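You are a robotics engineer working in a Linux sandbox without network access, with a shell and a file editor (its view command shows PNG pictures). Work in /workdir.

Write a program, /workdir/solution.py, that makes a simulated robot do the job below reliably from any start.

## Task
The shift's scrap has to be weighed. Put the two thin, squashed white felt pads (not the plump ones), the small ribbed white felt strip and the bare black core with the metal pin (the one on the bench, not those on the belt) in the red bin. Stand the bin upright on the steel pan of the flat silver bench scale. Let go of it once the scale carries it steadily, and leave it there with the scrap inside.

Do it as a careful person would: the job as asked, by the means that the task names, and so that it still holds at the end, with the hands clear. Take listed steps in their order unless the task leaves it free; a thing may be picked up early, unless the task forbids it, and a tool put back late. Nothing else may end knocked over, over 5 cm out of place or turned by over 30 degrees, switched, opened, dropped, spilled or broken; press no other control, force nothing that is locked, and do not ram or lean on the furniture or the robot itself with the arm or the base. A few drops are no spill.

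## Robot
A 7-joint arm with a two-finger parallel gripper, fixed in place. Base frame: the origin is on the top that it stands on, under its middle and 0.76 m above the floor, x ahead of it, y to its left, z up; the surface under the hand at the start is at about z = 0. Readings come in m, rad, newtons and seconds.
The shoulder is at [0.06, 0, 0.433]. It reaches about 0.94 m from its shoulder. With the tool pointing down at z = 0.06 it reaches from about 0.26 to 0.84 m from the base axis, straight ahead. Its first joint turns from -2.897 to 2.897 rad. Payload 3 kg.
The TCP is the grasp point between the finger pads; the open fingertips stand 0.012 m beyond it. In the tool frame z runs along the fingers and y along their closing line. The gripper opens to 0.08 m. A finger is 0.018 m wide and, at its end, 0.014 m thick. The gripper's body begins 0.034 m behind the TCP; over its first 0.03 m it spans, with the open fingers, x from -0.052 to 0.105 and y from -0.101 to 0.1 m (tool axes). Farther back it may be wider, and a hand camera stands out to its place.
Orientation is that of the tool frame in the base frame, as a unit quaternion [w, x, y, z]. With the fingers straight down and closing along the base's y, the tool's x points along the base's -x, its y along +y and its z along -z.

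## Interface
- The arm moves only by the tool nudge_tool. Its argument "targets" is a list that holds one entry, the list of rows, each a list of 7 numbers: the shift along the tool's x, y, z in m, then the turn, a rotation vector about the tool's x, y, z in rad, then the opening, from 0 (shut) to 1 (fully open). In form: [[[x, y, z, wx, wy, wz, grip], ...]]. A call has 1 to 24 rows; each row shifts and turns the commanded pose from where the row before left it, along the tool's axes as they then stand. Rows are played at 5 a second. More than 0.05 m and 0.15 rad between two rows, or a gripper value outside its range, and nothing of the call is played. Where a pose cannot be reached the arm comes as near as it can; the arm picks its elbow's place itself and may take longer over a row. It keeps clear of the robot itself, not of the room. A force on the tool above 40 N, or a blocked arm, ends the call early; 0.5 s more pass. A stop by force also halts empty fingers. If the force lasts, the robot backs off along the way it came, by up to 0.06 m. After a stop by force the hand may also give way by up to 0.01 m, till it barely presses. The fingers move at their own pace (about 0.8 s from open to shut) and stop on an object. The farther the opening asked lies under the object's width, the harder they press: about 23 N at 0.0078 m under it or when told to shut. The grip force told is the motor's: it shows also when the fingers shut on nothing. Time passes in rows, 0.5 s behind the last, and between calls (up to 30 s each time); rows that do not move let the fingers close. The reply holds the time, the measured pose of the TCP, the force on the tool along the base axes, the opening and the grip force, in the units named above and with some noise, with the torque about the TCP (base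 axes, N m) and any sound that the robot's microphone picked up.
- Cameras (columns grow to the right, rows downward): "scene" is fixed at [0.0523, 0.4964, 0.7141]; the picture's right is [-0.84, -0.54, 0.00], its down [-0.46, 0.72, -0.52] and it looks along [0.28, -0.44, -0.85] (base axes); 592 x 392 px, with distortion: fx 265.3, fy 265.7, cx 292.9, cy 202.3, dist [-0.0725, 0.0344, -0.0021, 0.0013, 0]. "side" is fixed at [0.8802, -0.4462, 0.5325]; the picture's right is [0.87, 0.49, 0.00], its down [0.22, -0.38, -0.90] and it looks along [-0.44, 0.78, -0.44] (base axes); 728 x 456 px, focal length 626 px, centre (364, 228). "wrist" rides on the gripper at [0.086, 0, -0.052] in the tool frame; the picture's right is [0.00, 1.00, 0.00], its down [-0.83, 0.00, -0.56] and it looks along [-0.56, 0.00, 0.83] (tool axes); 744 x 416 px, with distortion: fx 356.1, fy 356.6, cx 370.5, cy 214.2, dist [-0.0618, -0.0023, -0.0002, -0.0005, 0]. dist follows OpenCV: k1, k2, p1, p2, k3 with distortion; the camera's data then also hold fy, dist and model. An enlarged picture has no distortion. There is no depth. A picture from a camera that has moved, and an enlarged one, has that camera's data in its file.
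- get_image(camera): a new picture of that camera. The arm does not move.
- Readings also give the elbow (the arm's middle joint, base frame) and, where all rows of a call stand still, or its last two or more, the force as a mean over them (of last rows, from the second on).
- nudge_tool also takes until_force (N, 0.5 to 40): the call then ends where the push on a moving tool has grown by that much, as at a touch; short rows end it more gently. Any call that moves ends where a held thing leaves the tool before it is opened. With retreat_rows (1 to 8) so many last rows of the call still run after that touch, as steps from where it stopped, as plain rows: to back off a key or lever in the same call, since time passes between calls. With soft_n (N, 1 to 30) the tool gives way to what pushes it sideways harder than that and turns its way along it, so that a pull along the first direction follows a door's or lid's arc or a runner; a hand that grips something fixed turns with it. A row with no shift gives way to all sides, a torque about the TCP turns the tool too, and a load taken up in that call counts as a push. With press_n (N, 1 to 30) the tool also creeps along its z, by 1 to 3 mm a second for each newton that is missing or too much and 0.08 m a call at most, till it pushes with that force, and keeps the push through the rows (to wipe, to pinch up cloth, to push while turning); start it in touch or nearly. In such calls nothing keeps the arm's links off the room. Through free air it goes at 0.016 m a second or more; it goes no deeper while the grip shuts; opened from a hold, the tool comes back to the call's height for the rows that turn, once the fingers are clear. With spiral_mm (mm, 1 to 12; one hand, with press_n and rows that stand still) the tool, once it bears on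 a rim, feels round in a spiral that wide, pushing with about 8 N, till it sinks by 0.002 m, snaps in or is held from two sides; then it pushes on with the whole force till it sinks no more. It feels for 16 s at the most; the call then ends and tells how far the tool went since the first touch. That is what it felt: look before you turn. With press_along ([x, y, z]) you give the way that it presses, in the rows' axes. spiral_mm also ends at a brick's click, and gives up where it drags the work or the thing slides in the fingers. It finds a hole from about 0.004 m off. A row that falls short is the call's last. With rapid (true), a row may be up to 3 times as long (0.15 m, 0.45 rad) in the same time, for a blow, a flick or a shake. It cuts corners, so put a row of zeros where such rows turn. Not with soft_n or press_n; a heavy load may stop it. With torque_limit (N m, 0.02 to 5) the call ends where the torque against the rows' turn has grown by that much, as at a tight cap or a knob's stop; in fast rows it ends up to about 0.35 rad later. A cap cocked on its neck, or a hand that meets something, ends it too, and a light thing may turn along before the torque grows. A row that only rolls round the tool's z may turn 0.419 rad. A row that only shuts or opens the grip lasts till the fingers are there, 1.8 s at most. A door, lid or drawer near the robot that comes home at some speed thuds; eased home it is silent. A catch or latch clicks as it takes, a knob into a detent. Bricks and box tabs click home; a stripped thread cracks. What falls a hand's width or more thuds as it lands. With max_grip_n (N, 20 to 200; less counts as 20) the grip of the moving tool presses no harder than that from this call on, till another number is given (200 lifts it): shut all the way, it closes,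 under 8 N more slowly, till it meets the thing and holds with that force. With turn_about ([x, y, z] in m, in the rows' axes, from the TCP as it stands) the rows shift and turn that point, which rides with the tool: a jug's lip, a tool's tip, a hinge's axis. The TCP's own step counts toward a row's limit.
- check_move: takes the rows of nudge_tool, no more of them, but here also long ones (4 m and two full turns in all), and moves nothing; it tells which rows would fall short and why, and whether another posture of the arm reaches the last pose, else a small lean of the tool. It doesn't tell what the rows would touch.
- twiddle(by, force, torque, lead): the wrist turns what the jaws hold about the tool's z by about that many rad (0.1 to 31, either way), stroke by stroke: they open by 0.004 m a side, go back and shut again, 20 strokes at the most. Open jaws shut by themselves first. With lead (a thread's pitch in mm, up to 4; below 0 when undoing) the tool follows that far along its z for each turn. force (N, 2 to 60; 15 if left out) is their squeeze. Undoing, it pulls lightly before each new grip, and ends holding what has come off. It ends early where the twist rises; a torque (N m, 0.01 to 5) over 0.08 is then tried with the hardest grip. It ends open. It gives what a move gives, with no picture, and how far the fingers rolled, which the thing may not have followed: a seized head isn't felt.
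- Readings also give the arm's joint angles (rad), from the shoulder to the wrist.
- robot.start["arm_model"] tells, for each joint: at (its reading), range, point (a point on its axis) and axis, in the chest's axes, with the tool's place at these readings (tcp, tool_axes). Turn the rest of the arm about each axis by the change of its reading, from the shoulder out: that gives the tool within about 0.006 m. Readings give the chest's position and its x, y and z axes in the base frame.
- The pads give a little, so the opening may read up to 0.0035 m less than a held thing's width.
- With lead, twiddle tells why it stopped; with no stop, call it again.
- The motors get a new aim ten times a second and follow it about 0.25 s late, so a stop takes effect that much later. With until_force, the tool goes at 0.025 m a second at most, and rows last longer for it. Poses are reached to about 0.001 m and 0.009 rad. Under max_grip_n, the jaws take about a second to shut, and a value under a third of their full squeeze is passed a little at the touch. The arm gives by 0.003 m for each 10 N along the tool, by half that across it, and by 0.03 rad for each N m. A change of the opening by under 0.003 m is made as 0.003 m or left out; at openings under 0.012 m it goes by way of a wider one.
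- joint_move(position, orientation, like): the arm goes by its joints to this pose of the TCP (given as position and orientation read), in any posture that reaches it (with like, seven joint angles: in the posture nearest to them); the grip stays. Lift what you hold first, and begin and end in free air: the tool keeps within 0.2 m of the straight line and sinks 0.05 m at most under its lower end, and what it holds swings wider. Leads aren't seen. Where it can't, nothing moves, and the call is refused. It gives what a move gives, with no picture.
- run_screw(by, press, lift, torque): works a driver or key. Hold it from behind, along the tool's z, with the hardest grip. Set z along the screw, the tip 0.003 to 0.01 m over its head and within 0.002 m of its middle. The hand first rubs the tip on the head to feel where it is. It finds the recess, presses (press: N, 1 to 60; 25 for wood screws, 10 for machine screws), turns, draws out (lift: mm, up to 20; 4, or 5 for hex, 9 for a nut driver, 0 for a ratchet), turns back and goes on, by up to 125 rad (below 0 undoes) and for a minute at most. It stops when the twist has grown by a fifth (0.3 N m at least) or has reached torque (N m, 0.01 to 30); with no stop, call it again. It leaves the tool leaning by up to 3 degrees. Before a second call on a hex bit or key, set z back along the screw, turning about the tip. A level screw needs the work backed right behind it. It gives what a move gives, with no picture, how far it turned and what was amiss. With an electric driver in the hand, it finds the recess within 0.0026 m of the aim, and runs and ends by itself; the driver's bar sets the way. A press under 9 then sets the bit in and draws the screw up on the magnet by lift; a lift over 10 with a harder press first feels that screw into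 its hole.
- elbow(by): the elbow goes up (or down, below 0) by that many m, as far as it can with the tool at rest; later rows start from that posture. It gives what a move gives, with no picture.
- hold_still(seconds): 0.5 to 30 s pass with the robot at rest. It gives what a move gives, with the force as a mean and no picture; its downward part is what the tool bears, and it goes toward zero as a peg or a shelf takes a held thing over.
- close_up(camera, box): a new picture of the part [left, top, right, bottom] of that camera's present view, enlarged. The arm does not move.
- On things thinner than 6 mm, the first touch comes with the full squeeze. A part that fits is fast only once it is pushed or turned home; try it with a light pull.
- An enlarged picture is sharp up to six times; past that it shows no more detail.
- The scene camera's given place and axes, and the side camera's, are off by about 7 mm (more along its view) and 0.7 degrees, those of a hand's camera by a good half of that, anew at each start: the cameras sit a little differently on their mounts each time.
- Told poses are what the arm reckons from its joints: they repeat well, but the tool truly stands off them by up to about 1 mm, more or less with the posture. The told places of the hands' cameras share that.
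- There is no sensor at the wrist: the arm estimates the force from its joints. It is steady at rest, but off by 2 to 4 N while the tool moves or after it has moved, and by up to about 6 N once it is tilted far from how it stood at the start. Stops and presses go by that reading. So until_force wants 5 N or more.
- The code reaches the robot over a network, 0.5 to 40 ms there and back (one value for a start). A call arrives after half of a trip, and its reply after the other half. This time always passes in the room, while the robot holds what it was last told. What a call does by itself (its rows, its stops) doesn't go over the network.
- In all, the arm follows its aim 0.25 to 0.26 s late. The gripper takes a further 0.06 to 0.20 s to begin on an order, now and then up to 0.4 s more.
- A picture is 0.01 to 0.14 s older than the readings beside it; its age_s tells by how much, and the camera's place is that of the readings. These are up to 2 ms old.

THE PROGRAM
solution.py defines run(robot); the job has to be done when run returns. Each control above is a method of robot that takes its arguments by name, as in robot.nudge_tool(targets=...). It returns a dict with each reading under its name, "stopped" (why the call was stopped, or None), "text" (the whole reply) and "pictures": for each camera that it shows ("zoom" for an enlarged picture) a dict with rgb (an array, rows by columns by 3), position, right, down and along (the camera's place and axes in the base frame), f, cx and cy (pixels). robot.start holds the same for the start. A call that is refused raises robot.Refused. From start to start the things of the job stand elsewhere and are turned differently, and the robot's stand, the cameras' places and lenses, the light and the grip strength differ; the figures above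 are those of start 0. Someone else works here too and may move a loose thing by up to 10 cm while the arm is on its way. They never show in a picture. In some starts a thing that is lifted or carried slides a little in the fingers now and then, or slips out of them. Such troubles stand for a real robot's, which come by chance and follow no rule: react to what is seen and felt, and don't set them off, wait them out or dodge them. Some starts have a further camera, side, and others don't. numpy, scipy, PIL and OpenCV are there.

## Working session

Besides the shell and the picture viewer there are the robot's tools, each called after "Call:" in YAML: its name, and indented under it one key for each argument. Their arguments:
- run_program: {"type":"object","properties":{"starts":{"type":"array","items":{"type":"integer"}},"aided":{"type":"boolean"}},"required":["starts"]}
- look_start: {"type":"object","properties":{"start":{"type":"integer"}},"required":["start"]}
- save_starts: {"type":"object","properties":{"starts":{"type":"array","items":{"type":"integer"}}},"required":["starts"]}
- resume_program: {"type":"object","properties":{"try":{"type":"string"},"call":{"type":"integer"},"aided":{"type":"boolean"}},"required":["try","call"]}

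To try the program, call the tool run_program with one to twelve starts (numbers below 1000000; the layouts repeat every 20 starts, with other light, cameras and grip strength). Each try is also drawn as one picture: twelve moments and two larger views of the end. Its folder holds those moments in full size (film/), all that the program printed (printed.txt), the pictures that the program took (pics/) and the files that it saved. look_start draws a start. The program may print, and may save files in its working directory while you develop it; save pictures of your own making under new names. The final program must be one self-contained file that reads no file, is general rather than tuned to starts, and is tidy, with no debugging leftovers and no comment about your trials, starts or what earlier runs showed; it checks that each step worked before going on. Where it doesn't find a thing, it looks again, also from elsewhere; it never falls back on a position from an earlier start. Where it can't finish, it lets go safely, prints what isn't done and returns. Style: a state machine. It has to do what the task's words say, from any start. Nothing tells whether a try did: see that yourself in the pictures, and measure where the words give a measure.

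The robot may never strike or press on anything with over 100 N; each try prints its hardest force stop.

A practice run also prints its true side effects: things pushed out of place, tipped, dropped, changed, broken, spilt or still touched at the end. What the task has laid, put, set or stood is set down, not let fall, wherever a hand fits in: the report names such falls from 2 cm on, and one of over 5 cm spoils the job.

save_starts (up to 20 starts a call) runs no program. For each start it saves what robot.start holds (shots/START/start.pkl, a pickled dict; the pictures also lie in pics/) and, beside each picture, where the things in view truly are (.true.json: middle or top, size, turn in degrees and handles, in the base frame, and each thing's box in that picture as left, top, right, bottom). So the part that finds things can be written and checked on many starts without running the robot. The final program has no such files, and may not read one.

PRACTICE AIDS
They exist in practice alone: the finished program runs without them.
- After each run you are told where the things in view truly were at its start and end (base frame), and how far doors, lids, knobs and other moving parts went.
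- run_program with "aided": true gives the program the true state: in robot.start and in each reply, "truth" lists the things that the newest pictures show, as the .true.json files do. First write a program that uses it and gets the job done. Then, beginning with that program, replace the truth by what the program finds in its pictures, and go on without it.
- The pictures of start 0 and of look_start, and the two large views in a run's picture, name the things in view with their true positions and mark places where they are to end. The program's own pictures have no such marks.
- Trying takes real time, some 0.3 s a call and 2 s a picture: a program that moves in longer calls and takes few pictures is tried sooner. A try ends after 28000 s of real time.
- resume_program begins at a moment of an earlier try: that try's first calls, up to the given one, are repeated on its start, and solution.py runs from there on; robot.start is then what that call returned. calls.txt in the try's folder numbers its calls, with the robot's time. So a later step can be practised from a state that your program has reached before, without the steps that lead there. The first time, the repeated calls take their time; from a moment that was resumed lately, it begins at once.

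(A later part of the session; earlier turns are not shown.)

Call:
run_program:
  starts: [221,222,223,229,231,233,234,236,237,239]
  aided: false

```text
start 221: the program ran to its end; ended at 244 s after 172 calls; force stops 0; side effects: none; picture: runs/046_start221/film.png
truly, at the start (base frame, m): crushed pad middle [0.766, -0.289, 0.006], turned -55.0 degrees; reject bin middle [0.368, 0.101, 0.043], turned 151.0 degrees; crushed pad middle [0.691, -0.184, 0.006], turned -47.0 degrees; ribbed felt strip middle [0.77, 0.08, 0.005], turned 180.0 degrees; core with a torn wire middle [0.68, -0.001, 0.009], turned 180.0 degrees; bench scale pan top [0.5, -0.268, 0.018], turned 180.0 degrees
truly, at the end (base frame, m): crushed pad middle [0.458, -0.306, 0.027], turned 88.0 degrees; reject bin middle [0.5, -0.266, 0.061], turned 90.0 degrees; crushed pad middle [0.447, -0.264, 0.027], turned 70.0 degrees; ribbed felt strip middle [0.531, -0.226, 0.026], turned 117.0 degrees; core with a torn wire middle [0.549, -0.275, 0.03], turned -1.0 degrees; bench scale pan top [0.5, -0.268, 0.018], turned 180.0 degrees; bench scale middle [0.5, -0.25, 0.009], turned 180.0 degrees; bench scale tare button middle [0.445, -0.164, 0.019], slid to -0.0 (shut 0.0, open 0.002); wick sleeve middle [0.282, -0.274, 0.009], turned 160.0 degrees; wick sleeve middle [0.285, -0.304, 0.009], turned -102.0 degrees; wick sleeve middle [0.285, -0.319, 0.009], turned -104.0 degrees; wick sleeve middle [0.284, -0.309, 0.009], turned -100.0 degrees; wick sleeve middle [0.273, -0.27, 0.014], turned -163.0 degrees; wick sleeve middle [0.281, -0.248, 0.008], turned -117.0 degrees; wick sleeve middle [0.275, -0.237, 0.013], turned -127.0 degrees; wick sleeve middle [0.278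, -0.253, 0.009], turned -117.0 degrees
truly, parts that move: bench scale tare button slides from 0 (shut) to 2 (open) mm: -0 at the start, -0 to -0 on the way, -0 at the end; tester power switch turns from 0 (shut) to 90 (open) degrees: 90 at the start, 90 to 90 on the way, 90 at the end; test key slides from 0 (shut) to 5 (open) mm: -0 at the start, -0 to -0 on the way, -0 at the end; call lamp switch turns from 0 (shut) to 90 (open) degrees: 0 at the start, 0 to 0 on the way, 0 at the end; emergency stop slides from 0 (shut) to 9 (open) mm: -0 at the start, -0 to -0 on the way, -0 at the end; bench lamp switch turns from 0 (shut) to 90 (open) degrees: 90 at the start, 90 to 90 on the way, 90 at the end

start 222: the program ran to its end; ended at 201 s after 147 calls; force stops 0; side effects: none; picture: runs/046_start222/film.png
truly, at the start (base frame, m): crushed pad middle [0.675, 0.338, 0.006], turned -10.0 degrees; reject bin middle [0.162, 0.418, 0.043], turned 144.0 degrees; crushed pad middle [0.547, 0.359, 0.006], turned -2.0 degrees; ribbed felt strip middle [0.417, 0.601, 0.005], turned -135.0 degrees; core with a torn wire middle [0.41, 0.481, 0.009], turned -135.0 degrees; bench scale pan top [0.472, 0.164, 0.018], turned -135.0 degrees; bench scale tare button middle [0.36, 0.199, 0.019], slid to -0.0 (shut 0.0, open 0.002)
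truly, at the end (base frame, m): crushed pad middle [0.521, 0.161, 0.027], turned 106.0 degrees; reject bin middle [0.469, 0.166, 0.061], turned 135.0 degrees; crushed pad middle [0.465, 0.217, 0.027], turned -15.0 degrees; ribbed felt strip middle [0.43, 0.135, 0.026], turned -68.0 degrees; core with a torn wire middle [0.451, 0.117, 0.03], turned -131.0 degrees; bench scale pan top [0.472, 0.164, 0.018], turned -135.0 degrees; bench scale middle [0.46, 0.177, 0.009], turned -135.0 degrees; bench scale tare button middle [0.36, 0.199, 0.019], slid to -0.0 (shut 0.0, open 0.002); wick sleeve middle [0.327, 0.012, 0.005], turned -133.0 degrees; wick sleeve middle [0.322, 0.006, 0.009], turned -155.0 degrees; wick sleeve middle [0.3, 0.027, 0.009], turned -74.0 degrees; wick sleeve middle [0.303, 0.023, 0.008], turned -72.0 degrees; wick sleeve middle [0.291, 0.027, 0.013], turned -82.0 degrees; wick sleeve middle [0.346, -0.014, 0.009], turned -57.0 degrees; wick sleeve middle [0.313, 0.002, 0.014], turned -117.0 degrees; wick sleeve middle [0.305, 0.018, 0.009], turned -72.0 degrees
truly, parts that move: bench scale tare button slides from 0 (shut) to 2 (open) mm: -0 at the start, -0 to -0 on the way, -0 at the end; test key slides from 0 (shut) to 5 (open) mm: -0 at the start, -0 to -0 on the way, -0 at the end; tester power switch turns from 0 (shut) to 90 (open) degrees: 90 at the start, 90 to 90 on the way, 90 at the end; emergency stop slides from 0 (shut) to 9 (open) mm: -0 at the start, -0 to -0 on the way, -0 at the end; call lamp switch turns from 0 (shut) to 90 (open) degrees: 0 at the start, 0 to 0 on the way, 0 at the end; bench lamp switch turns from 0 (shut) to 90 (open) degrees: 90 at the start, 90 to 90 on the way, 90 at the end

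start 223: the program ran to its end; ended at 248 s after 180 calls; force stops 0; side effects: none; picture: runs/046_start223/film.png
truly, at the start (base frame, m): crushed pad middle [0.746, 0.337, 0.006], turned -10.0 degrees; reject bin middle [0.314, 0.358, 0.043], turned -91.0 degrees; crushed pad middle [0.618, 0.359, 0.006], turned -2.0 degrees; ribbed felt strip middle [0.488, 0.601, 0.005], turned -135.0 degrees; core with a torn wire middle [0.481, 0.481, 0.009], turned -135.0 degrees; bench scale pan top [0.543, 0.164, 0.018], turned -135.0 degrees
truly, at the end (base frame, m): crushed pad middle [0.534, 0.213, 0.027], turned 163.0 degrees; reject bin middle [0.54, 0.165, 0.061], turned 135.0 degrees; crushed pad middle [0.511, 0.13, 0.027], turned -19.0 degrees; ribbed felt strip middle [0.576, 0.199, 0.026], turned 112.0 degrees; core with a torn wire middle [0.559, 0.212, 0.038], turned 67.0 degrees; bench scale pan top [0.543, 0.164, 0.018], turned -135.0 degrees; wick sleeve middle [0.427, -0.024, 0.009], turned -59.0 degrees; wick sleeve middle [0.384, 0.002, 0.014], turned -117.0 degrees; wick sleeve middle [0.416, -0.014, 0.009], turned -57.0 degrees; wick sleeve middle [0.419, -0.018, 0.009], turned -55.0 degrees; wick sleeve middle [0.421, -0.022, 0.009], turned -59.0 degrees; wick sleeve middle [0.4, -0.014, 0.011], turned -108.0 degrees; wick sleeve middle [0.426, -0.007, 0.005], turned -131.0 degrees; wick sleeve middle [0.403, -0.01, 0.009], turned -107.0 degrees; wick sleeve middle [0.424, -0.045, 0.013], turned -70.0 degrees; wick sleeve middle [0.388, -0.016, 0.014], turned -74.0 degrees
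truly, parts that move: bench scale tare button slides from 0 (shut) to 2 (open) mm: -0 at the start, -0 to -0 on the way, -0 at the end; test key slides from 0 (shut) to 5 (open) mm: -0 at the start, -0 to -0 on the way, -0 at the end; tester power switch turns from 0 (shut) to 90 (open) degrees: 90 at the start, 90 to 90 on the way, 90 at the end; emergency stop slides from 0 (shut) to 9 (open) mm: -0 at the start, -0 to -0 on the way, -0 at the end; call lamp switch turns from 0 (shut) to 90 (open) degrees: 0 at the start, 0 to 0 on the way, 0 at the end; bench lamp switch turns from 0 (shut) to 90 (open) degrees: 90 at the start, 90 to 90 on the way, 90 at the end

start 229: the program ran to its end; ended at 200 s after 146 calls; force stops 0; side effects: none; picture: runs/046_start229/film.png
truly, at the start (base frame, m): crushed pad middle [0.781, 0.302, 0.006], turned -10.0 degrees; reject bin middle [0.276, 0.395, 0.043], turned 130.0 degrees; crushed pad middle [0.653, 0.324, 0.006], turned -2.0 degrees; ribbed felt strip middle [0.523, 0.566, 0.005], turned -135.0 degrees; core with a torn wire middle [0.516, 0.445, 0.009], turned -135.0 degrees; bench scale pan top [0.578, 0.129, 0.018], turned -135.0 degrees; wick sleeve middle [0.38, -0.019, 0.017], turned 3.0 degrees; wick sleeve middle [0.397, -0.008, 0.013], turned -82.0 degrees; wick sleeve middle [0.393, -0.004, 0.012], turned -79.0 degrees; wick sleeve middle [0.419, -0.033, 0.014], turned -117.0 degrees; wick sleeve middle [0.391, -0.024, 0.013], turned -37.0 degrees; wick sleeve middle [0.38, -0.023, 0.013], turned -52.0 degrees; wick sleeve middle [0.394, -0.027, 0.012], turned -42.0 degrees; wick sleeve middle [0.373, -0.016, 0.013], turned 10.0 degrees; wick sleeve middle [0.406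, -0.008, 0.009], turned -74.0 degrees; wick sleeve middle [0.392, 0.003, 0.009], turned -86.0 degrees
truly, at the end (base frame, m): crushed pad middle [0.636, 0.122, 0.027], turned 110.0 degrees; reject bin middle [0.576, 0.131, 0.061], turned 135.0 degrees; crushed pad middle [0.571, 0.182, 0.027], turned -17.0 degrees; ribbed felt strip middle [0.537, 0.098, 0.026], turned -67.0 degrees; core with a torn wire middle [0.555, 0.079, 0.03], turned -128.0 degrees; bench scale pan top [0.578, 0.129, 0.018], turned -135.0 degrees; bench scale middle [0.566, 0.142, 0.009], turned -135.0 degrees; bench scale tare button middle [0.466, 0.163, 0.019], slid to -0.0 (shut 0.0, open 0.002); wick sleeve middle [0.428, -0.029, 0.009], turned -155.0 degrees; wick sleeve middle [0.452, -0.049, 0.009], turned -57.0 degrees; wick sleeve middle [0.409, -0.012, 0.008], turned -72.0 degrees; wick sleeve middle [0.419, -0.033, 0.014], turned -117.0 degrees; wick sleeve middle [0.397, -0.008, 0.013], turned -82.0 degrees; wick sleeve middle [0.454, -0.053, 0.009], turned -55.0 degrees; wick sleeve middle [0.463, -0.059, 0.009], turned -59.0 degrees; wick sleeve middle [0.411, -0.017, 0.009], turned -72.0 degrees
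truly, parts that move: bench scale tare button slides from 0 (shut) to 2 (open) mm: -0 at the start, -0 to -0 on the way, -0 at the end; test key slides from 0 (shut) to 5 (open) mm: -0 at the start, -0 to -0 on the way, -0 at the end; tester power switch turns from 0 (shut) to 90 (open) degrees: 90 at the start, 90 to 90 on the way, 90 at the end; emergency stop slides from 0 (shut) to 9 (open) mm: -0 at the start, -0 to -0 on the way, -0 at the end; call lamp switch turns from 0 (shut) to 90 (open) degrees: 0 at the start, 0 to 0 on the way, 0 at the end; bench lamp switch turns from 0 (shut) to 90 (open) degrees: 90 at the start, 90 to 90 on the way, 90 at the end

start 231: the program ran to its end; ended at 235 s after 180 calls; force stops 0; side effects: none; picture: runs/046_start231/film.png
truly, at the start (base frame, m): crushed pad middle [0.746, 0.338, 0.006], turned -10.0 degrees; reject bin middle [0.3, 0.405, 0.043], turned 153.0 degrees; crushed pad middle [0.618, 0.359, 0.006], turned -2.0 degrees; ribbed felt strip middle [0.488, 0.601, 0.005], turned -135.0 degrees; core with a torn wire middle [0.481, 0.481, 0.009], turned -135.0 degrees; bench scale pan top [0.543, 0.164, 0.018], turned -135.0 degrees; bench scale tare button middle [0.431, 0.199, 0.019], slid to -0.0 (shut 0.0, open 0.002); bench scale middle [0.53, 0.177, 0.009], turned -135.0 degrees; wick sleeve middle [0.357, 0.031, 0.012], turned -79.0 degrees; wick sleeve middle [0.362, 0.027, 0.013], turned -82.0 degrees; wick sleeve middle [0.345, 0.017, 0.017], turned 3.0 degrees; wick sleeve middle [0.371, 0.027, 0.009], turned -74.0 degrees; wick sleeve middle [0.345, 0.013, 0.013], turned -52.0 degrees; wick sleeve middle [0.374, 0.023, 0.008], turned -72.0 degrees; wick sleeve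 middle [0.356, 0.012, 0.013], turned -37.0 degrees; wick sleeve middle [0.376, 0.018, 0.009], turned -72.0 degrees
truly, at the end (base frame, m): crushed pad middle [0.544, 0.116, 0.027], turned -17.0 degrees; reject bin middle [0.539, 0.166, 0.061], turned 135.0 degrees; crushed pad middle [0.569, 0.203, 0.027], turned -18.0 degrees; ribbed felt strip middle [0.501, 0.132, 0.026], turned -66.0 degrees; core with a torn wire middle [0.593, 0.183, 0.03], turned -165.0 degrees; bench scale pan top [0.543, 0.164, 0.018], turned -135.0 degrees; bench scale middle [0.53, 0.177, 0.009], turned -135.0 degrees; bench scale tare button middle [0.431, 0.199, 0.019], slid to -0.0 (shut 0.0, open 0.002); wick sleeve middle [0.393, 0.006, 0.009], turned -155.0 degrees; wick sleeve middle [0.416, -0.014, 0.009], turned -57.0 degrees; wick sleeve middle [0.374, 0.023, 0.008], turned -72.0 degrees; wick sleeve middle [0.362, 0.027, 0.013], turned -82.0 degrees; wick sleeve middle [0.384, 0.002, 0.014], turned -117.0 degrees; wick sleeve middle [0.419, -0.018, 0.009], turned -55.0 degrees; wick sleeve middle [0.376, 0.018, 0.009], turned -72.0 degrees; wick sleeve middle [0.427, -0.024, 0.009], turned -59.0 degrees
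truly, parts that move: bench scale tare button slides from 0 (shut) to 2 (open) mm: -0 at the start, -0 to -0 on the way, -0 at the end; test key slides from 0 (shut) to 5 (open) mm: -0 at the start, -0 to -0 on the way, -0 at the end; tester power switch turns from 0 (shut) to 90 (open) degrees: 90 at the start, 90 to 90 on the way, 90 at the end; emergency stop slides from 0 (shut) to 9 (open) mm: -0 at the start, -0 to -0 on the way, -0 at the end

start 233: the program ran to its end; ended at 272 s after 193 calls; force stops 0; side effects: none; picture: runs/046_start233/film.png
truly, at the start (base frame, m): crushed pad middle [0.746, 0.338, 0.006], turned -10.0 degrees; reject bin middle [0.267, 0.322, 0.043], turned -97.0 degrees; crushed pad middle [0.618, 0.359, 0.006], turned -2.0 degrees; ribbed felt strip middle [0.488, 0.601, 0.005], turned -135.0 degrees; core with a torn wire middle [0.481, 0.481, 0.009], turned -135.0 degrees; bench scale pan top [0.543, 0.164, 0.018], turned -135.0 degrees
truly, at the end (base frame, m): crushed pad middle [0.506, 0.129, 0.027], turned -65.0 degrees; reject bin middle [0.541, 0.165, 0.061], turned 135.0 degrees; crushed pad middle [0.576, 0.201, 0.027], turned -66.0 degrees; ribbed felt strip middle [0.534, 0.216, 0.026], turned -19.0 degrees; core with a torn wire middle [0.492, 0.146, 0.032], turned 45.0 degrees; bench scale pan top [0.543, 0.164, 0.018], turned -135.0 degrees; bench scale middle [0.53, 0.177, 0.009], turned -135.0 degrees; bench scale tare button middle [0.431, 0.199, 0.019], slid to -0.0 (shut 0.0, open 0.002); wick sleeve middle [0.393, 0.006, 0.009], turned -155.0 degrees; wick sleeve middle [0.416, -0.014, 0.009], turned -57.0 degrees; wick sleeve middle [0.374, 0.023, 0.008], turned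 -72.0 degrees; wick sleeve middle [0.384, 0.002, 0.014], turned -117.0 degrees; wick sleeve middle [0.362, 0.027, 0.013], turned -82.0 degrees; wick sleeve middle [0.419, -0.018, 0.009], turned -55.0 degrees; wick sleeve middle [0.427, -0.024, 0.009], turned -59.0 degrees; wick sleeve middle [0.376, 0.018, 0.009], turned -72.0 degrees
truly, parts that move: bench scale tare button slides from 0 (shut) to 2 (open) mm: -0 at the start, -0 to -0 on the way, -0 at the end; test key slides from 0 (shut) to 5 (open) mm: -0 at the start, -0 to -0 on the way, -0 at the end; tester power switch turns from 0 (shut) to 90 (open) degrees: 90 at the start, 90 to 90 on the way, 90 at the end; call lamp switch turns from 0 (shut) to 90 (open) degrees: 0 at the start, 0 to 0 on the way, 0 at the end; emergency stop slides from 0 (shut) to 9 (open) mm: -0 at the start, -0 to -0 on the way, -0 at the end; bench lamp switch turns from 0 (shut) to 90 (open) degrees: 90 at the start, 90 to 90 on the way, 90 at the end

start 234: the program ran to its end; ended at 218 s after 164 calls; force stops 0; side effects: none; picture: runs/046_start234/film.png
truly, at the start (base frame, m): crushed pad middle [0.71, 0.302, 0.006], turned -10.0 degrees; reject bin middle [0.263, 0.39, 0.043], turned 139.0 degrees; crushed pad middle [0.583, 0.324, 0.006], turned -2.0 degrees; ribbed felt strip middle [0.452, 0.566, 0.005], turned -135.0 degrees; core with a torn wire middle [0.446, 0.445, 0.009], turned -135.0 degrees; bench scale pan top [0.508, 0.129, 0.018], turned -135.0 degrees
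truly, at the end (base frame, m): crushed pad middle [0.559, 0.129, 0.027], turned 107.0 degrees; reject bin middle [0.505, 0.13, 0.061], turned 135.0 degrees; crushed pad middle [0.497, 0.184, 0.027], turned -15.0 degrees; ribbed felt strip middle [0.467, 0.097, 0.026], turned -68.0 degrees; core with a torn wire middle [0.486, 0.087, 0.031], turned -131.0 degrees; bench scale pan top [0.508, 0.129, 0.018], turned -135.0 degrees; bench scale middle [0.495, 0.142, 0.009], turned -135.0 degrees; bench scale tare button middle [0.395, 0.163, 0.019], slid to -0.0 (shut 0.0, open 0.002); wick sleeve middle [0.357, -0.029, 0.009], turned -155.0 degrees; wick sleeve middle [0.381, -0.049, 0.009], turned -57.0 degrees; wick sleeve middle [0.338, -0.012, 0.008], turned -72.0 degrees; wick sleeve middle [0.327, -0.008, 0.013], turned -82.0 degrees; wick sleeve middle [0.348, -0.033, 0.014], turned -117.0 degrees; wick sleeve middle [0.384, -0.053, 0.009], turned -55.0 degrees; wick sleeve middle [0.392, -0.059, 0.009], turned -59.0 degrees; wick sleeve middle [0.34, -0.017, 0.009], turned -72.0 degrees
truly, parts that move: bench scale tare button slides from 0 (shut) to 2 (open) mm: -0 at the start, -0 to -0 on the way, -0 at the end; test key slides from 0 (shut) to 5 (open) mm: -0 at the start, -0 to -0 on the way, -0 at the end; tester power switch turns from 0 (shut) to 90 (open) degrees: 90 at the start, 90 to 90 on the way, 90 at the end; emergency stop slides from 0 (shut) to 9 (open) mm: -0 at the start, -0 to -0 on the way, -0 at the end; call lamp switch turns from 0 (shut) to 90 (open) degrees: 0 at the start, 0 to 0 on the way, 0 at the end; bench lamp switch turns from 0 (shut) to 90 (open) degrees: 90 at the start, 90 to 90 on the way, 90 at the end

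start 236: the program ran to its end; ended at 261 s after 193 calls; force stops 0; side effects: none; picture: runs/046_start236/film.png
truly, at the start (base frame, m): crushed pad middle [0.816, 0.338, 0.006], turned -10.0 degrees; reject bin middle [0.324, 0.434, 0.043], turned -61.0 degrees; crushed pad middle [0.689, 0.359, 0.006], turned -2.0 degrees; ribbed felt strip middle [0.558, 0.601, 0.005], turned -135.0 degrees; core with a torn wire middle [0.552, 0.481, 0.009], turned -135.0 degrees; bench scale pan top [0.614, 0.164, 0.018], turned -135.0 degrees
truly, at the end (base frame, m): crushed pad middle [0.637, 0.206, 0.027], turned -18.0 degrees; reject bin middle [0.611, 0.167, 0.061], turned -45.0 degrees; crushed pad middle [0.574, 0.133, 0.027], turned 112.0 degrees; ribbed felt strip middle [0.609, 0.103, 0.026], turned -41.0 degrees; core with a torn wire middle [0.66, 0.185, 0.031], turned -158.0 degrees; bench scale pan top [0.614, 0.164, 0.018], turned -135.0 degrees; bench scale middle [0.601, 0.177, 0.009], turned -135.0 degrees; bench scale tare button middle [0.501, 0.199, 0.019], slid to -0.0 (shut 0.0, open 0.002); wick sleeve middle [0.472, 0.015, 0.005], turned -133.0 degrees; wick sleeve middle [0.497, -0.007, 0.005], turned -131.0 degrees; wick sleeve middle [0.469, 0.012, 0.005], turned -133.0 degrees; wick sleeve middle [0.512, -0.02, 0.005], turned -132.0 degrees; wick sleeve middle [0.463, 0.006, 0.009], turned -155.0 degrees; wick sleeve middle [0.441, 0.027, 0.009], turned -74.0 degrees; wick sleeve middle [0.487, -0.014, 0.009], turned -57.0 degrees; wick sleeve middle [0.445, 0.023, 0.008], turned -72.0 degrees
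truly, parts that move: bench scale tare button slides from 0 (shut) to 2 (open) mm: -0 at the start, -0 to -0 on the way, -0 at the end; test key slides from 0 (shut) to 5 (open) mm: -0 at the start, -0 to -0 on the way, -0 at the end; tester power switch turns from 0 (shut) to 90 (open) degrees: 90 at the start, 90 to 90 on the way, 90 at the end; emergency stop slides from 0 (shut) to 9 (open) mm: -0 at the start, -0 to -0 on the way, -0 at the end; call lamp switch turns from 0 (shut) to 90 (open) degrees: 0 at the start, 0 to 0 on the way, 0 at the end; bench lamp switch turns from 0 (shut) to 90 (open) degrees: 90 at the start, 90 to 90 on the way, 90 at the end

start 237: the program ran to its end; ended at 204 s after 149 calls; force stops 0; side effects: none; picture: runs/046_start237/film.png
truly, at the start (base frame, m): crushed pad middle [0.781, 0.302, 0.006], turned -10.0 degrees; reject bin middle [0.351, 0.301, 0.043], turned -74.0 degrees; crushed pad middle [0.653, 0.324, 0.006], turned -2.0 degrees; ribbed felt strip middle [0.523, 0.566, 0.005], turned -135.0 degrees; core with a torn wire middle [0.516, 0.445, 0.009], turned -135.0 degrees; bench scale pan top [0.578, 0.129, 0.018], turned -135.0 degrees; bench scale tare button middle [0.466, 0.163, 0.019], slid to -0.0 (shut 0.0, open 0.002); bench scale middle [0.566, 0.142, 0.009], turned -135.0 degrees; wick sleeve middle [0.393, -0.004, 0.012], turned -79.0 degrees; wick sleeve middle [0.397, -0.008, 0.013], turned -82.0 degrees; wick sleeve middle [0.395, -0.001, 0.009], turned -84.0 degrees; wick sleeve middle [0.38, -0.019, 0.017], turned 3.0 degrees; wick sleeve middle [0.406, -0.008, 0.009], turned -74.0 degrees; wick sleeve middle [0.409, -0.012, 0.008], turned -72.0 degrees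; wick sleeve middle [0.373, -0.016, 0.013], turned 10.0 degrees; wick sleeve middle [0.418, -0.006, 0.005], turned -117.0 degrees
truly, at the end (base frame, m): crushed pad middle [0.575, 0.069, 0.027], turned -43.0 degrees; reject bin middle [0.577, 0.132, 0.061], turned -45.0 degrees; crushed pad middle [0.607, 0.169, 0.027], turned 162.0 degrees; ribbed felt strip middle [0.541, 0.098, 0.026], turned -67.0 degrees; core with a torn wire middle [0.629, 0.15, 0.031], turned -160.0 degrees; bench scale pan top [0.578, 0.129, 0.018], turned -135.0 degrees; bench scale middle [0.566, 0.142, 0.009], turned -135.0 degrees; bench scale tare button middle [0.466, 0.163, 0.019], slid to -0.0 (shut 0.0, open 0.002); wick sleeve middle [0.428, -0.029, 0.009], turned -155.0 degrees; wick sleeve middle [0.452, -0.049, 0.009], turned -57.0 degrees; wick sleeve middle [0.409, -0.012, 0.008], turned -72.0 degrees; wick sleeve middle [0.397, -0.008, 0.013], turned -82.0 degrees; wick sleeve middle [0.419, -0.033, 0.014], turned -117.0 degrees; wick sleeve middle [0.454, -0.053, 0.009], turned -55.0 degrees; wick sleeve middle [0.463, -0.059, 0.009], turned -59.0 degrees; wick sleeve middle [0.411, -0.017, 0.009], turned -72.0 degrees
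truly, parts that move: bench scale tare button slides from 0 (shut) to 2 (open) mm: -0 at the start, -0 to -0 on the way, -0 at the end; test key slides from 0 (shut) to 5 (open) mm: -0 at the start, -0 to -0 on the way, -0 at the end; tester power switch turns from 0 (shut) to 90 (open) degrees: 90 at the start, 90 to 90 on the way, 90 at the end; call lamp switch turns from 0 (shut) to 90 (open) degrees: 0 at the start, 0 to 0 on the way, 0 at the end; emergency stop slides from 0 (shut) to 9 (open) mm: -0 at the start, -0 to -0 on the way, -0 at the end

start 239: the program ran to its end; ended at 296 s after 191 calls; force stops 0; side effects: none; picture: runs/046_start239/film.png
truly, at the start (base frame, m): crushed pad middle [0.337, -0.816, 0.006], turned -100.0 degrees; reject bin middle [0.204, -0.233, 0.043], turned -3.0 degrees; crushed pad middle [0.359, -0.689, 0.006], turned -92.0 degrees; ribbed felt strip middle [0.601, -0.559, 0.005], turned 135.0 degrees; core with a torn wire middle [0.481, -0.552, 0.009], turned 135.0 degrees; bench scale pan top [0.164, -0.614, 0.018], turned 135.0 degrees
truly, at the end (base frame, m): crushed pad middle [0.226, -0.619, 0.027], turned 40.0 degrees; reject bin middle [0.164, -0.608, 0.061], turned -135.0 degrees; crushed pad middle [0.2, -0.645, 0.027], turned -156.0 degrees; ribbed felt strip middle [0.163, -0.552, 0.025], turned -160.0 degrees; core with a torn wire middle [0.128, -0.578, 0.03], turned -52.0 degrees; bench scale pan top [0.164, -0.614, 0.018], turned 135.0 degrees; bench scale tare button middle [0.199, -0.501, 0.019], slid to -0.0 (shut 0.0, open 0.002); wick sleeve middle [0.027, -0.433, 0.013], turned -172.0 degrees; wick sleeve middle [0.031, -0.428, 0.012], turned -169.0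 degrees; wick sleeve middle [0.044, -0.431, 0.009], turned 158.0 degrees; wick sleeve middle [0.027, -0.441, 0.009], turned -164.0 degrees; wick sleeve middle [0.039, -0.427, 0.009], turned -176.0 degrees; wick sleeve middle [0.002, -0.454, 0.014], turned 153.0 degrees; wick sleeve middle [0.034, -0.43, 0.009], turned -174.0 degrees; wick sleeve middle [0.023, -0.445, 0.008], turned -162.0 degrees; wick sleeve middle [0.018, -0.446, 0.009], turned -162.0 degrees
truly, parts that move: bench scale tare button slides from 0 (shut) to 2 (open) mm: -0 at the start, -0 to -0 on the way, -0 at the end; tester power switch turns from 0 (shut) to 90 (open) degrees: 90 at the start, 90 to 90 on the way, 90 at the end; test key slides from 0 (shut) to 5 (open) mm: -0 at the start, -0 to -0 on the way, -0 at the end; call lamp switch turns from 0 (shut) to 90 (open) degrees: 0 at the start, 0 to 0 on the way, 0 at the end; emergency stop slides from 0 (shut) to 9 (open) mm: -0 at the start, -0 to -0 on the way, -0 at the end
```

```bash
cd /workdir; for d in runs/046_*; do echo "== $d: printed $(wc -c < $d/printed.txt) bytes; $(ls $d | tr '\n' ' ')"; done; head -30 runs/046_start221/calls.txt; ls runs/046_start221/film; for d in runs/046_*; do echo "== $d"; grep -i -E "stop|left|thud|refus" $d/calls.txt | cut -c1-200 | head -8; done
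```

```text
== runs/046_start221: printed 0 bytes; calls.txt film film.png pics printed.txt solution.py 
== runs/046_start222: printed 0 bytes; calls.txt film film.png pics printed.txt solution.py 
== runs/046_start223: printed 0 bytes; calls.txt film film.png pics printed.txt solution.py 
== runs/046_start229: printed 0 bytes; calls.txt film film.png pics printed.txt solution.py 
== runs/046_start231: printed 0 bytes; calls.txt film film.png pics printed.txt solution.py 
== runs/046_start233: printed 0 bytes; calls.txt film film.png pics printed.txt solution.py 
== runs/046_start234: printed 0 bytes; calls.txt film film.png pics printed.txt solution.py 
== runs/046_start236: printed 0 bytes; calls.txt film film.png pics printed.txt solution.py 
== runs/046_start237: printed 0 bytes; calls.txt film film.png pics printed.txt solution.py 
== runs/046_start239: printed 0 bytes; calls.txt film film.png pics printed.txt solution.py 
1 2.9 s joint_move
2 2.9 s get_image
3 5.1 s nudge_tool
4 5.1 s get_image
5 7.3 s nudge_tool
6 7.3 s get_image
7 9.5 s nudge_tool
8 9.6 s get_image
9 11.5 s nudge_tool
10 11.6 s get_image
11 13.6 s nudge_tool
12 13.6 s get_image
13 15.6 s nudge_tool
14 15.6 s get_image
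15 17.6 s nudge_tool
16 17.6 s get_image
17 23.7 s check_move
18 27.0 s nudge_tool
19 27.1 s get_image
20 27.8 s check_move
21 30.9 s nudge_tool
22 31.0 s get_image
23 31.7 s check_move
24 32.5 s nudge_tool
25 33.6 s nudge_tool
26 37.3 s nudge_tool
27 38.5 s nudge_tool
28 39.5 s hold_still
29 40.6 s hold_still
30 41.4 s check_move
00_0s.png
01_18s.png
02_31s.png
03_54s.png
04_74s.png
05_96s.png
06_109s.png
07_136s.png
08_163s.png
09_192s.png
10_215s.png
11_244s.png
== runs/046_start221
== runs/046_start222
== runs/046_start223
== runs/046_start229
== runs/046_start231
== runs/046_start233
== runs/046_start234
== runs/046_start236
== runs/046_start237
== runs/046_start239
```

```bash
cd /workdir && sed -n '/^class Step\|^class State/,$p' solution.py | head -420
```

```text
class State(Enum):
    SURVEY = auto()
    CHOOSE = auto()
    INSPECT = auto()
    APPROACH = auto()
    LAST_LOOK = auto()
    AIM = auto()
    RAKE = auto()
    SHOVE = auto()
    PICK = auto()
    STOW = auto()
    SEARCH = auto()
    FIND_BIN = auto()
    COUNT = auto()
    FIND_SCALE = auto()
    GRIP_BIN = auto()
    CARRY_BIN = auto()
    CHECK_SCALE = auto()
    SET_BIN_DOWN = auto()
    VERIFY = auto()
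    GIVE_UP = auto()
    END = auto()


WANTED = {"felt": 3, "core": 1}
PAD_IN_HAND = Scrap("felt", np.zeros(4), PAD_SIZE, 0.0).taken_at(np.array([0, 0, 0.015, 0, 0, 0]))
MOST_VISITS, MOST_REFUSALS, MOST_SHIFTS, MOST_WEIGHINGS = 40, 3, 4, 3
TOUCH = 8.0
# The bin is carried so high that it clears the scale however far it slides in the fingers.
CARRY_GAP = 0.042
# It comes over the pan from this side of the scale, away from the button.
OFF_BUTTON = np.array([-0.07, 0.0])
# Rounds of survey poses: (bearing from the bin in degrees, distance from the base, pitch in degrees).
SURVEY_ROUNDS = [
    [(b, 0.4, -8) for b in (-50, -17, 17, 50)] + [(b, 0.34, 22) for b in (50, 17, -17, -50)],
    [(b, 0.36, 10) for b in (-85, -33, 0, 33, 85)],
    [(b, 0.5, 15) for b in (60, 30, 0, -30, -60)],
    [(b, 0.36, 10) for b in (-200, -160, -120, 120, 160, 200)]]
SURVEY_HEIGHT, BEARING_RANGE = 0.44, (-2.1, 1.75)


class Job:
    """The state machine: each state is the method of that name and returns the next state."""

    def __init__(self, robot):
        self.robot = robot
        self.arm, self.kin, self.scene = Arm(robot), Kinematics(robot.start), Scene()
        self.mount = None
        self.survey_views, self.survey_round = [], 0
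        self.missing = dict(WANTED)
        self.refused, self.lying, self.awkward_grips = [], [], []
        self.piece = self.move = self.lost_at = None
        self.bin_grip = self.bin_goal = None
        self.to_scale = self.scale_doubted = self.scale_settled = self.weighed = False
        self.aims = self.shifts = self.weighings = 0
        self.cast = View(robot.start["pictures"]["wrist"], in_front=self.fingers()).finger_cast()

    def run(self):
        state, visits = State.SURVEY, dict.fromkeys(State, 0)
        while state is not State.END:
            visits[state] += 1
            if visits[state] > MOST_VISITS:
                state = State.GIVE_UP
            try:
                state = getattr(self, state.name.lower())()
            except self.robot.Refused as refusal:
                print(f"Not done: the robot refused a call ({refusal}).")
                state = State.END if state is State.GIVE_UP else State.GIVE_UP
        for kind, count in self.missing.items():
            if count:
                print(f"Not done: {count} {kind} piece(s) not known to be in the bin.")

    # -- seeing and moving

    @property
    def load(self):
        """The points of the piece in the fingers, in the tool's axes; None with no piece there."""
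        return None if self.piece is None else self.piece.held

    def planner(self, but=None):
        return Planner(self.kin, self.scene, self.arm.pose, but)

    def fingers(self):
        """The fingers, and the piece in them, as solids in the base frame."""
        solids = finger_solids(self.arm.opening) + ([] if self.load is None else [self.load])
        return [in_base(solid, self.arm.measured) for solid in solids]

    def picture(self):
        """What the wrist camera shows now."""
        picture = self.robot.get_image(camera="wrist")["pictures"]["wrist"]
        return View(picture, self.mount if self.mount is not None else np.zeros(6), self.cast, self.fingers())

    def high_pose(self, bearing, distance=0.4, pitch=0.0):
        bearing = np.clip(bearing, *BEARING_RANGE)
        return np.r_[self.kin.at(bearing, distance), SURVEY_HEIGHT, bearing, pitch, 0]

    def swing_high(self, pose):
        """Lifts the hand clear of the bench, then swings by the joints to a high pose, in an easy posture."""
        if self.arm.pose[2] < 0.3:
            self.arm.follow(line(self.arm.pose, raised(self.arm.pose, 0.3)))
        return self.arm.pose[2] > 0.25 and self.arm.swing(pose, self.kin.inverse(pose)[0][0])

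    def try_ways(self, planner, moves, load, gap):
        points = np.vstack([HAND, *finger_solids(self.arm.opening)] + ([] if load is None else [load]))
        for _, move in moves:
            for way in itertools.islice(planner.ways(self.arm.pose, move[0], points, gap, load), 2):
                if self.arm.can_follow(np.vstack([way, move[1:2]])):
                    return way
        return None

    def travel(self, planner, moves, load=None, gap=0.04):
        """Goes to the beginning of the first of these moves that the robot can make; tells whether it got there."""
        if load is None:
            self.arm.raise_elbow()
        may_swing = moves and self.bin_grip is None
        way = None if may_swing and self.arm.contorted else self.try_ways(planner, moves, load, gap)
        if way is None and may_swing:
            self.swing_high(self.high_pose(self.kin.polar(moves[0][1][0])[0]))
            way = self.try_ways(planner, moves, load, gap)
        return way is not None and self.arm.follow(way)

    def looks_at(self, point, distance, count, slant=0.0, seen_from=()):
        """Pictures of a point, each from another side, taken as they are asked for."""
        seen_from = list(seen_from)
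        for _ in range(count):
            planner = self.planner()
            self.travel(planner, planner.looks(point, distance, slant, seen_from), self.load)
            view = self.picture()
            seen_from.append(view.position)
            yield view

    def line_up(self, moves, slack=np.inf):
        """Goes to the beginning of the first of these moves that begins about here; returns that move, or None.

        It may cost no more than `slack` over the best one.
        """
        for cost, move in moves:
            off = move[0] - self.arm.pose
            near = np.linalg.norm(off[:3]) < 0.04 and np.abs(wrap(off[3:])).max() < 0.35
            if near and cost - moves[0][0] < slack and self.arm.can_follow(move[:2]):
                return move if self.arm.follow(line(self.arm.pose, move[0])) else None
        return None

    def feel_in(self, pose):
        """Goes straight to the pose, stopping at a touch; returns how far it stayed from it."""
        self.arm.follow(line(self.arm.pose, pose), until_force=TOUCH)
        return np.linalg.norm(self.arm.measured[:3] - pose[:3])

    def holds_piece(self):
        return self.load is not None and (self.arm.squeeze > 0.8 or self.arm.pinch(self.arm.grip - 0.0035))

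    def holds_bin(self):
        return 0.0015 < self.arm.opening < 0.012

    # -- finding things

    def bin_bearing(self):
        """In which direction the bin stands, by what is known so far."""
        if self.scene.bin is not None:
            return self.kin.polar(self.scene.bin)[0]
        for view in map(View, self.robot.start["pictures"].values()):
            patch = red_patch(view)
            if patch is not None:
                return self.kin.polar(view.ground(patch, 0.05).mean(axis=0))[0]
        return self.kin.polar(self.arm.pose)[0]

    def sweep(self):
        """Takes the pictures of the next round of the survey."""
        centre, views = self.bin_bearing(), []
        for offset, distance, pitch in SURVEY_ROUNDS[self.survey_round]:
            pose = self.high_pose(centre + np.radians(offset), distance, np.radians(pitch))
            if not (views and self.arm.follow(self.kin.arc(self.arm.pose, pose), pace=0.045)):
                self.swing_high(pose)
            views.append(self.picture())
        self.survey_round += 1
        return views

    def survey(self):
        """Looks over the bench from high up, and from elsewhere each time that something is missing."""
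        if self.survey_round == len(SURVEY_ROUNDS):
            return State.GIVE_UP
        views = self.sweep()
        if self.mount is None:
            views = self.survey_views = self.survey_views + views
        bin_place, scale_place = find_bin(views, self.scene.scale), find_scale(views)
        if self.mount is None:
            if bin_place is None or scale_place is None:
                return State.SURVEY
            self.mount = fit_mount(views, [(BIN, bin_place, bin_outlines(views)),
                                           (SCALE, scale_place, scale_outlines(views, scale_place))])
            bin_place = fit_solids(BIN, bin_outlines(views), [bin_place]).place
            scale_place = fit_solids(SCALE, scale_outlines(views, scale_place), [scale_place]).place
        if bin_place is not None:
            self.scene.put_bin(bin_place)
        if scale_place is not None:
            self.scene.put_scale(scale_place)
        for view in views:
            self.scene.note(view)
        return State.CHOOSE

    def locate_bin(self, count=3):
        """Finds the bin anew near its last place; yields each picture that shows it."""
        for view in self.looks_at(np.r_[self.scene.bin[:2], 0.05], 0.4, count):
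            place = find_bin([view], self.scene.scale)
            if place is not None:
                self.scene.put_bin(place)
                self.scene.note(view)
                yield view

    def find_bin(self):
        found = any(self.locate_bin())
        if self.load is not None:
            return State.STOW if found else State.GIVE_UP
        return State.CHOOSE if found else State.SURVEY

    def confirm_scale(self, view):
        """The scale's place by those of its edges that the bin leaves in view; or None."""
        return confirm(SCALE, scale_outlines([view], self.scene.scale), self.scene.scale, 0.035)

    def find_scale(self):
        for view in self.looks_at(np.r_[self.scene.scale[:2], SCALE_HEIGHT], 0.4, 4):
            place = find_scale([view])
            if place is None:
                place = self.confirm_scale(view)
            if place is not None:
                self.scale_settled = self.scale_doubted and np.linalg.norm(place[:2] - self.scene.scale[:2]) < 0.01
                self.scene.put_scale(place)
                self.scene.note(view)
                self.to_scale = True
                return State.GRIP_BIN
        return State.SURVEY

    # -- gathering the scrap

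    def candidates(self):
        """The pieces on the bench that are still wanted; those that gave trouble come last."""
        self.scene.sort_out()
        pieces = [piece for piece in self.scene.pieces if self.refusals(piece) < MOST_REFUSALS]
        wanted = []
        for kind, count in self.missing.items():
            wanted += [piece for piece in pieces if piece.kind == kind][:count]
        return sorted(wanted, key=self.refusals)

    def refusals(self, piece):
        return sum(np.linalg.norm(place[:2] - piece.place[:2]) < SAME_PIECE for place in self.refused)

    def choose(self):
        """Picks the next piece, unless the bin must first stand where the hand gets into it."""
        if not any(self.missing.values()):
            return State.COUNT
        pieces = self.candidates()
        if not pieces:
            return State.SURVEY if self.survey_round < len(SURVEY_ROUNDS) else self.weigh()
        self.piece = pieces[0]
        releases = self.planner().releases(PAD_IN_HAND)
        if (not releases or releases[0][0] > 1.6) and self.may_shift_bin():
            return self.shift_bin()
        return State.INSPECT

    def weigh(self):
        return State.END if self.weighed else State.FIND_SCALE

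    def may_shift_bin(self):
        return self.shifts < MOST_SHIFTS and bool(self.planner(but=self.scene.bin).free_spots())

    def shift_bin(self):
        self.shifts += 1
        self.to_scale = False
        return State.GRIP_BIN

    def sight_piece(self, view):
        """Measures the chosen piece in a new picture, also where it has been moved; None if it isn't shown."""
        here = self.piece.place[:2]
        others = [p.place[:2] for p in self.scene.pieces if np.linalg.norm(p.place[:2] - here) > SAME_PIECE]
        ground = self.scene.terrain.open_ground(self.scene.scale)
        seen = [s for s in self.scene.note(view)
                if s.kind == self.piece.kind and ground[self.scene.terrain.cells(s.xy)]
                and np.linalg.norm(s.xy - here) < 0.13 and all(np.linalg.norm(s.xy - xy) > SAME_PIECE for xy in others)]
        if not seen:
            return None
        nearest = min(seen, key=lambda s: np.linalg.norm(s.xy - here))
        expected = view.ground(view.pixels(self.piece.corners[:8].mean(axis=0)), SIGHTING_HEIGHT)[0]
        unmoved = np.linalg.norm(nearest.xy - expected) < 0.01
        before = [s for s in self.piece.seen if unmoved and (s.whole or not nearest.whole)]
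        return measure(nearest, *before[:2])

    def tactic(self):
        """The state that takes the chosen piece, or that first moves it to where it can be taken; and its moves."""
        planner = self.planner(but=self.piece.place)
        grasps = planner.grasps(self.piece)
        rakes = [] if grasps and grasps[0][0] < AWKWARD else planner.rakes(self.piece)
        if rakes:
            return State.RAKE, rakes
        return (State.PICK, grasps) if grasps else (State.SHOVE, planner.shoves(self.piece))

    def inspect(self):
        """Looks at the chosen piece from near by.

        Felt is looked at from low down, where its thickness shows; the core from above, which hides its green side.
        """
        felt = self.piece.kind == "felt"
        other_looks = [in_base(CAMERA_PLACE[None], move[0])[0] for _, move in self.tactic()[1][:1]] if felt else []
        if self.refusals(self.piece):
            other_looks += [sighting.outline.view.position for sighting in self.piece.seen]
        self.aims, sighted = 0, False
        for view in self.looks_at(np.r_[self.piece.place[:2], 0.006], 0.22, 3, 1.0 if felt else 0.0, other_looks):
            piece = self.sight_piece(view)
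            if piece is not None:
                self.piece, sighted = piece, True
                if piece.seen[0].whole:
                    break
            elif view.sample(shrunk(view.green, 3), np.r_[self.piece.place[:2], 0.006]):
                return self.lose_piece(self.piece.place)
        return State.APPROACH if sighted else self.refuse_piece()

    def refuse_piece(self):
        self.refused.append(self.piece.place)
        return State.CHOOSE

    def lose_piece(self, place):
        self.scene.forget(place)
        self.lost_at, self.piece = place, None
        return State.SEARCH

    def approach(self):
        """Goes over the piece, unless the bin must first be taken out of the way."""
        state, moves = self.tactic()
        beside_bin = (np.abs(local(self.piece.place, self.scene.bin)) < BIN_SIZE[:2] / 2 + HAND_ROOM).all()
        if beside_bin and (state is State.SHOVE or moves[0][0] > AWKWARD):
            # The other pieces go first, which leaves more room for the bin.
            if sum(self.missing.values()) > 1 and not self.refusals(self.piece):
                return self.refuse_piece()
            if self.may_shift_bin():
                return self.shift_bin()
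        if not self.travel(self.planner(but=self.piece.place), moves):
            return self.refuse_piece()
        # From where a shove begins, the piece shows too aslant to be measured.
        return State.AIM if state is State.SHOVE else State.LAST_LOOK

    def last_look(self):
        """Makes sure that the piece lies where it was thought to."""
        view = self.picture()
        piece = self.sight_piece(view)
        if piece is None and view.sample(view.green, np.r_[self.piece.place[:2], 0.006]):
            return self.lose_piece(self.piece.place)
        if piece is not None:
            moved, self.piece = np.linalg.norm(piece.place[:2] - self.piece.place[:2]), piece
            if moved > 0.012:
                return State.INSPECT
        return State.AIM

    def aim(self):
        """Lines the hand up with the piece, if it has the shape of scrap."""
        if self.piece.misfit > 1.7 or self.piece.plump:
            return self.refuse_piece()
        self.aims += 1
        state, moves = self.tactic()
        self.move = self.line_up(moves, 0.3 if self.aims < 2 else np.inf)
        if self.move is None:
            return State.APPROACH if self.aims < 4 else self.refuse_piece()
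        return state

    def slide_piece(self):
        """Sets the fingers down beside the piece and slides it gently over the bench."""
        _, beside, end = self.move
        if self.feel_in(beside) < 0.004:
            self.arm.follow(line(self.arm.pose, end), pace=0.004, until_force=TOUCH)
            self.arm.follow(line(self.arm.pose, self.arm.pose + 0.15 * (beside - end)))
        self.arm.follow(line(self.arm.pose, backed_off(self.arm.pose, STAND_OFF)))
        self.scene.forget(self.piece.place)
        self.piece = replace(self.piece, seen=())

    def rake(self):
        """Sweeps a piece that lies too far off for a grasp a little nearer."""
        self.slide_piece()
        return State.INSPECT

    def shove(self):
        """Pushes a piece away from something that leaves no room for a grasp."""
        self.arm.set_grip(0.0)
        self.slide_piece()
        self.arm.set_grip(FULL_OPENING)
        return State.INSPECT

    def pick(self):
        """Takes the piece by its sides."""
        stand_off, grasp = self.move
        opening = float(self.piece.opening_at(grasp))
        across = abs(np.cos(grasp[3] - self.piece.place[2])) < 0.7
        self.arm.set_grip(opening)
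        if self.feel_in(grasp) < 0.004:
            if self.arm.close_on(self.piece.size[0 if across else 1]):
                self.piece = self.piece.taken_at(grasp)
                self.scene.forget(self.piece.place)
                return State.STOW
            self.arm.set_grip(opening)
        self.arm.follow(line(self.arm.pose, stand_off))
        self.arm.set_grip(FULL_OPENING)
        return self.lose_piece(self.piece.place)

    def piece_slipped(self):
        place = self.arm.measured
        self.arm.follow(line(self.arm.pose, raised(self.arm.pose, max(self.arm.pose[2], 0.15))))
        self.arm.set_grip(FULL_OPENING)
        return self.lose_piece(place)

    def stow(self):
        """Carries the piece to the bin and lets it go close over the bin's floor."""
        planner = self.planner()
        arrived = self.travel(planner, planner.releases(self.piece, self.lying), self.load, gap=0.03)
        if not self.holds_piece():
            return self.piece_slipped()
        place = confirm(BIN, bin_outlines([self.picture()]), self.scene.bin, 0.03) if arrived else None
        if place is None:
            return State.FIND_BIN
        self.scene.put_bin(place)
        move = self.line_up(self.planner().releases(self.piece, self.lying))
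        if move is None:
            return State.STOW
        short = self.feel_in(move[1])
```

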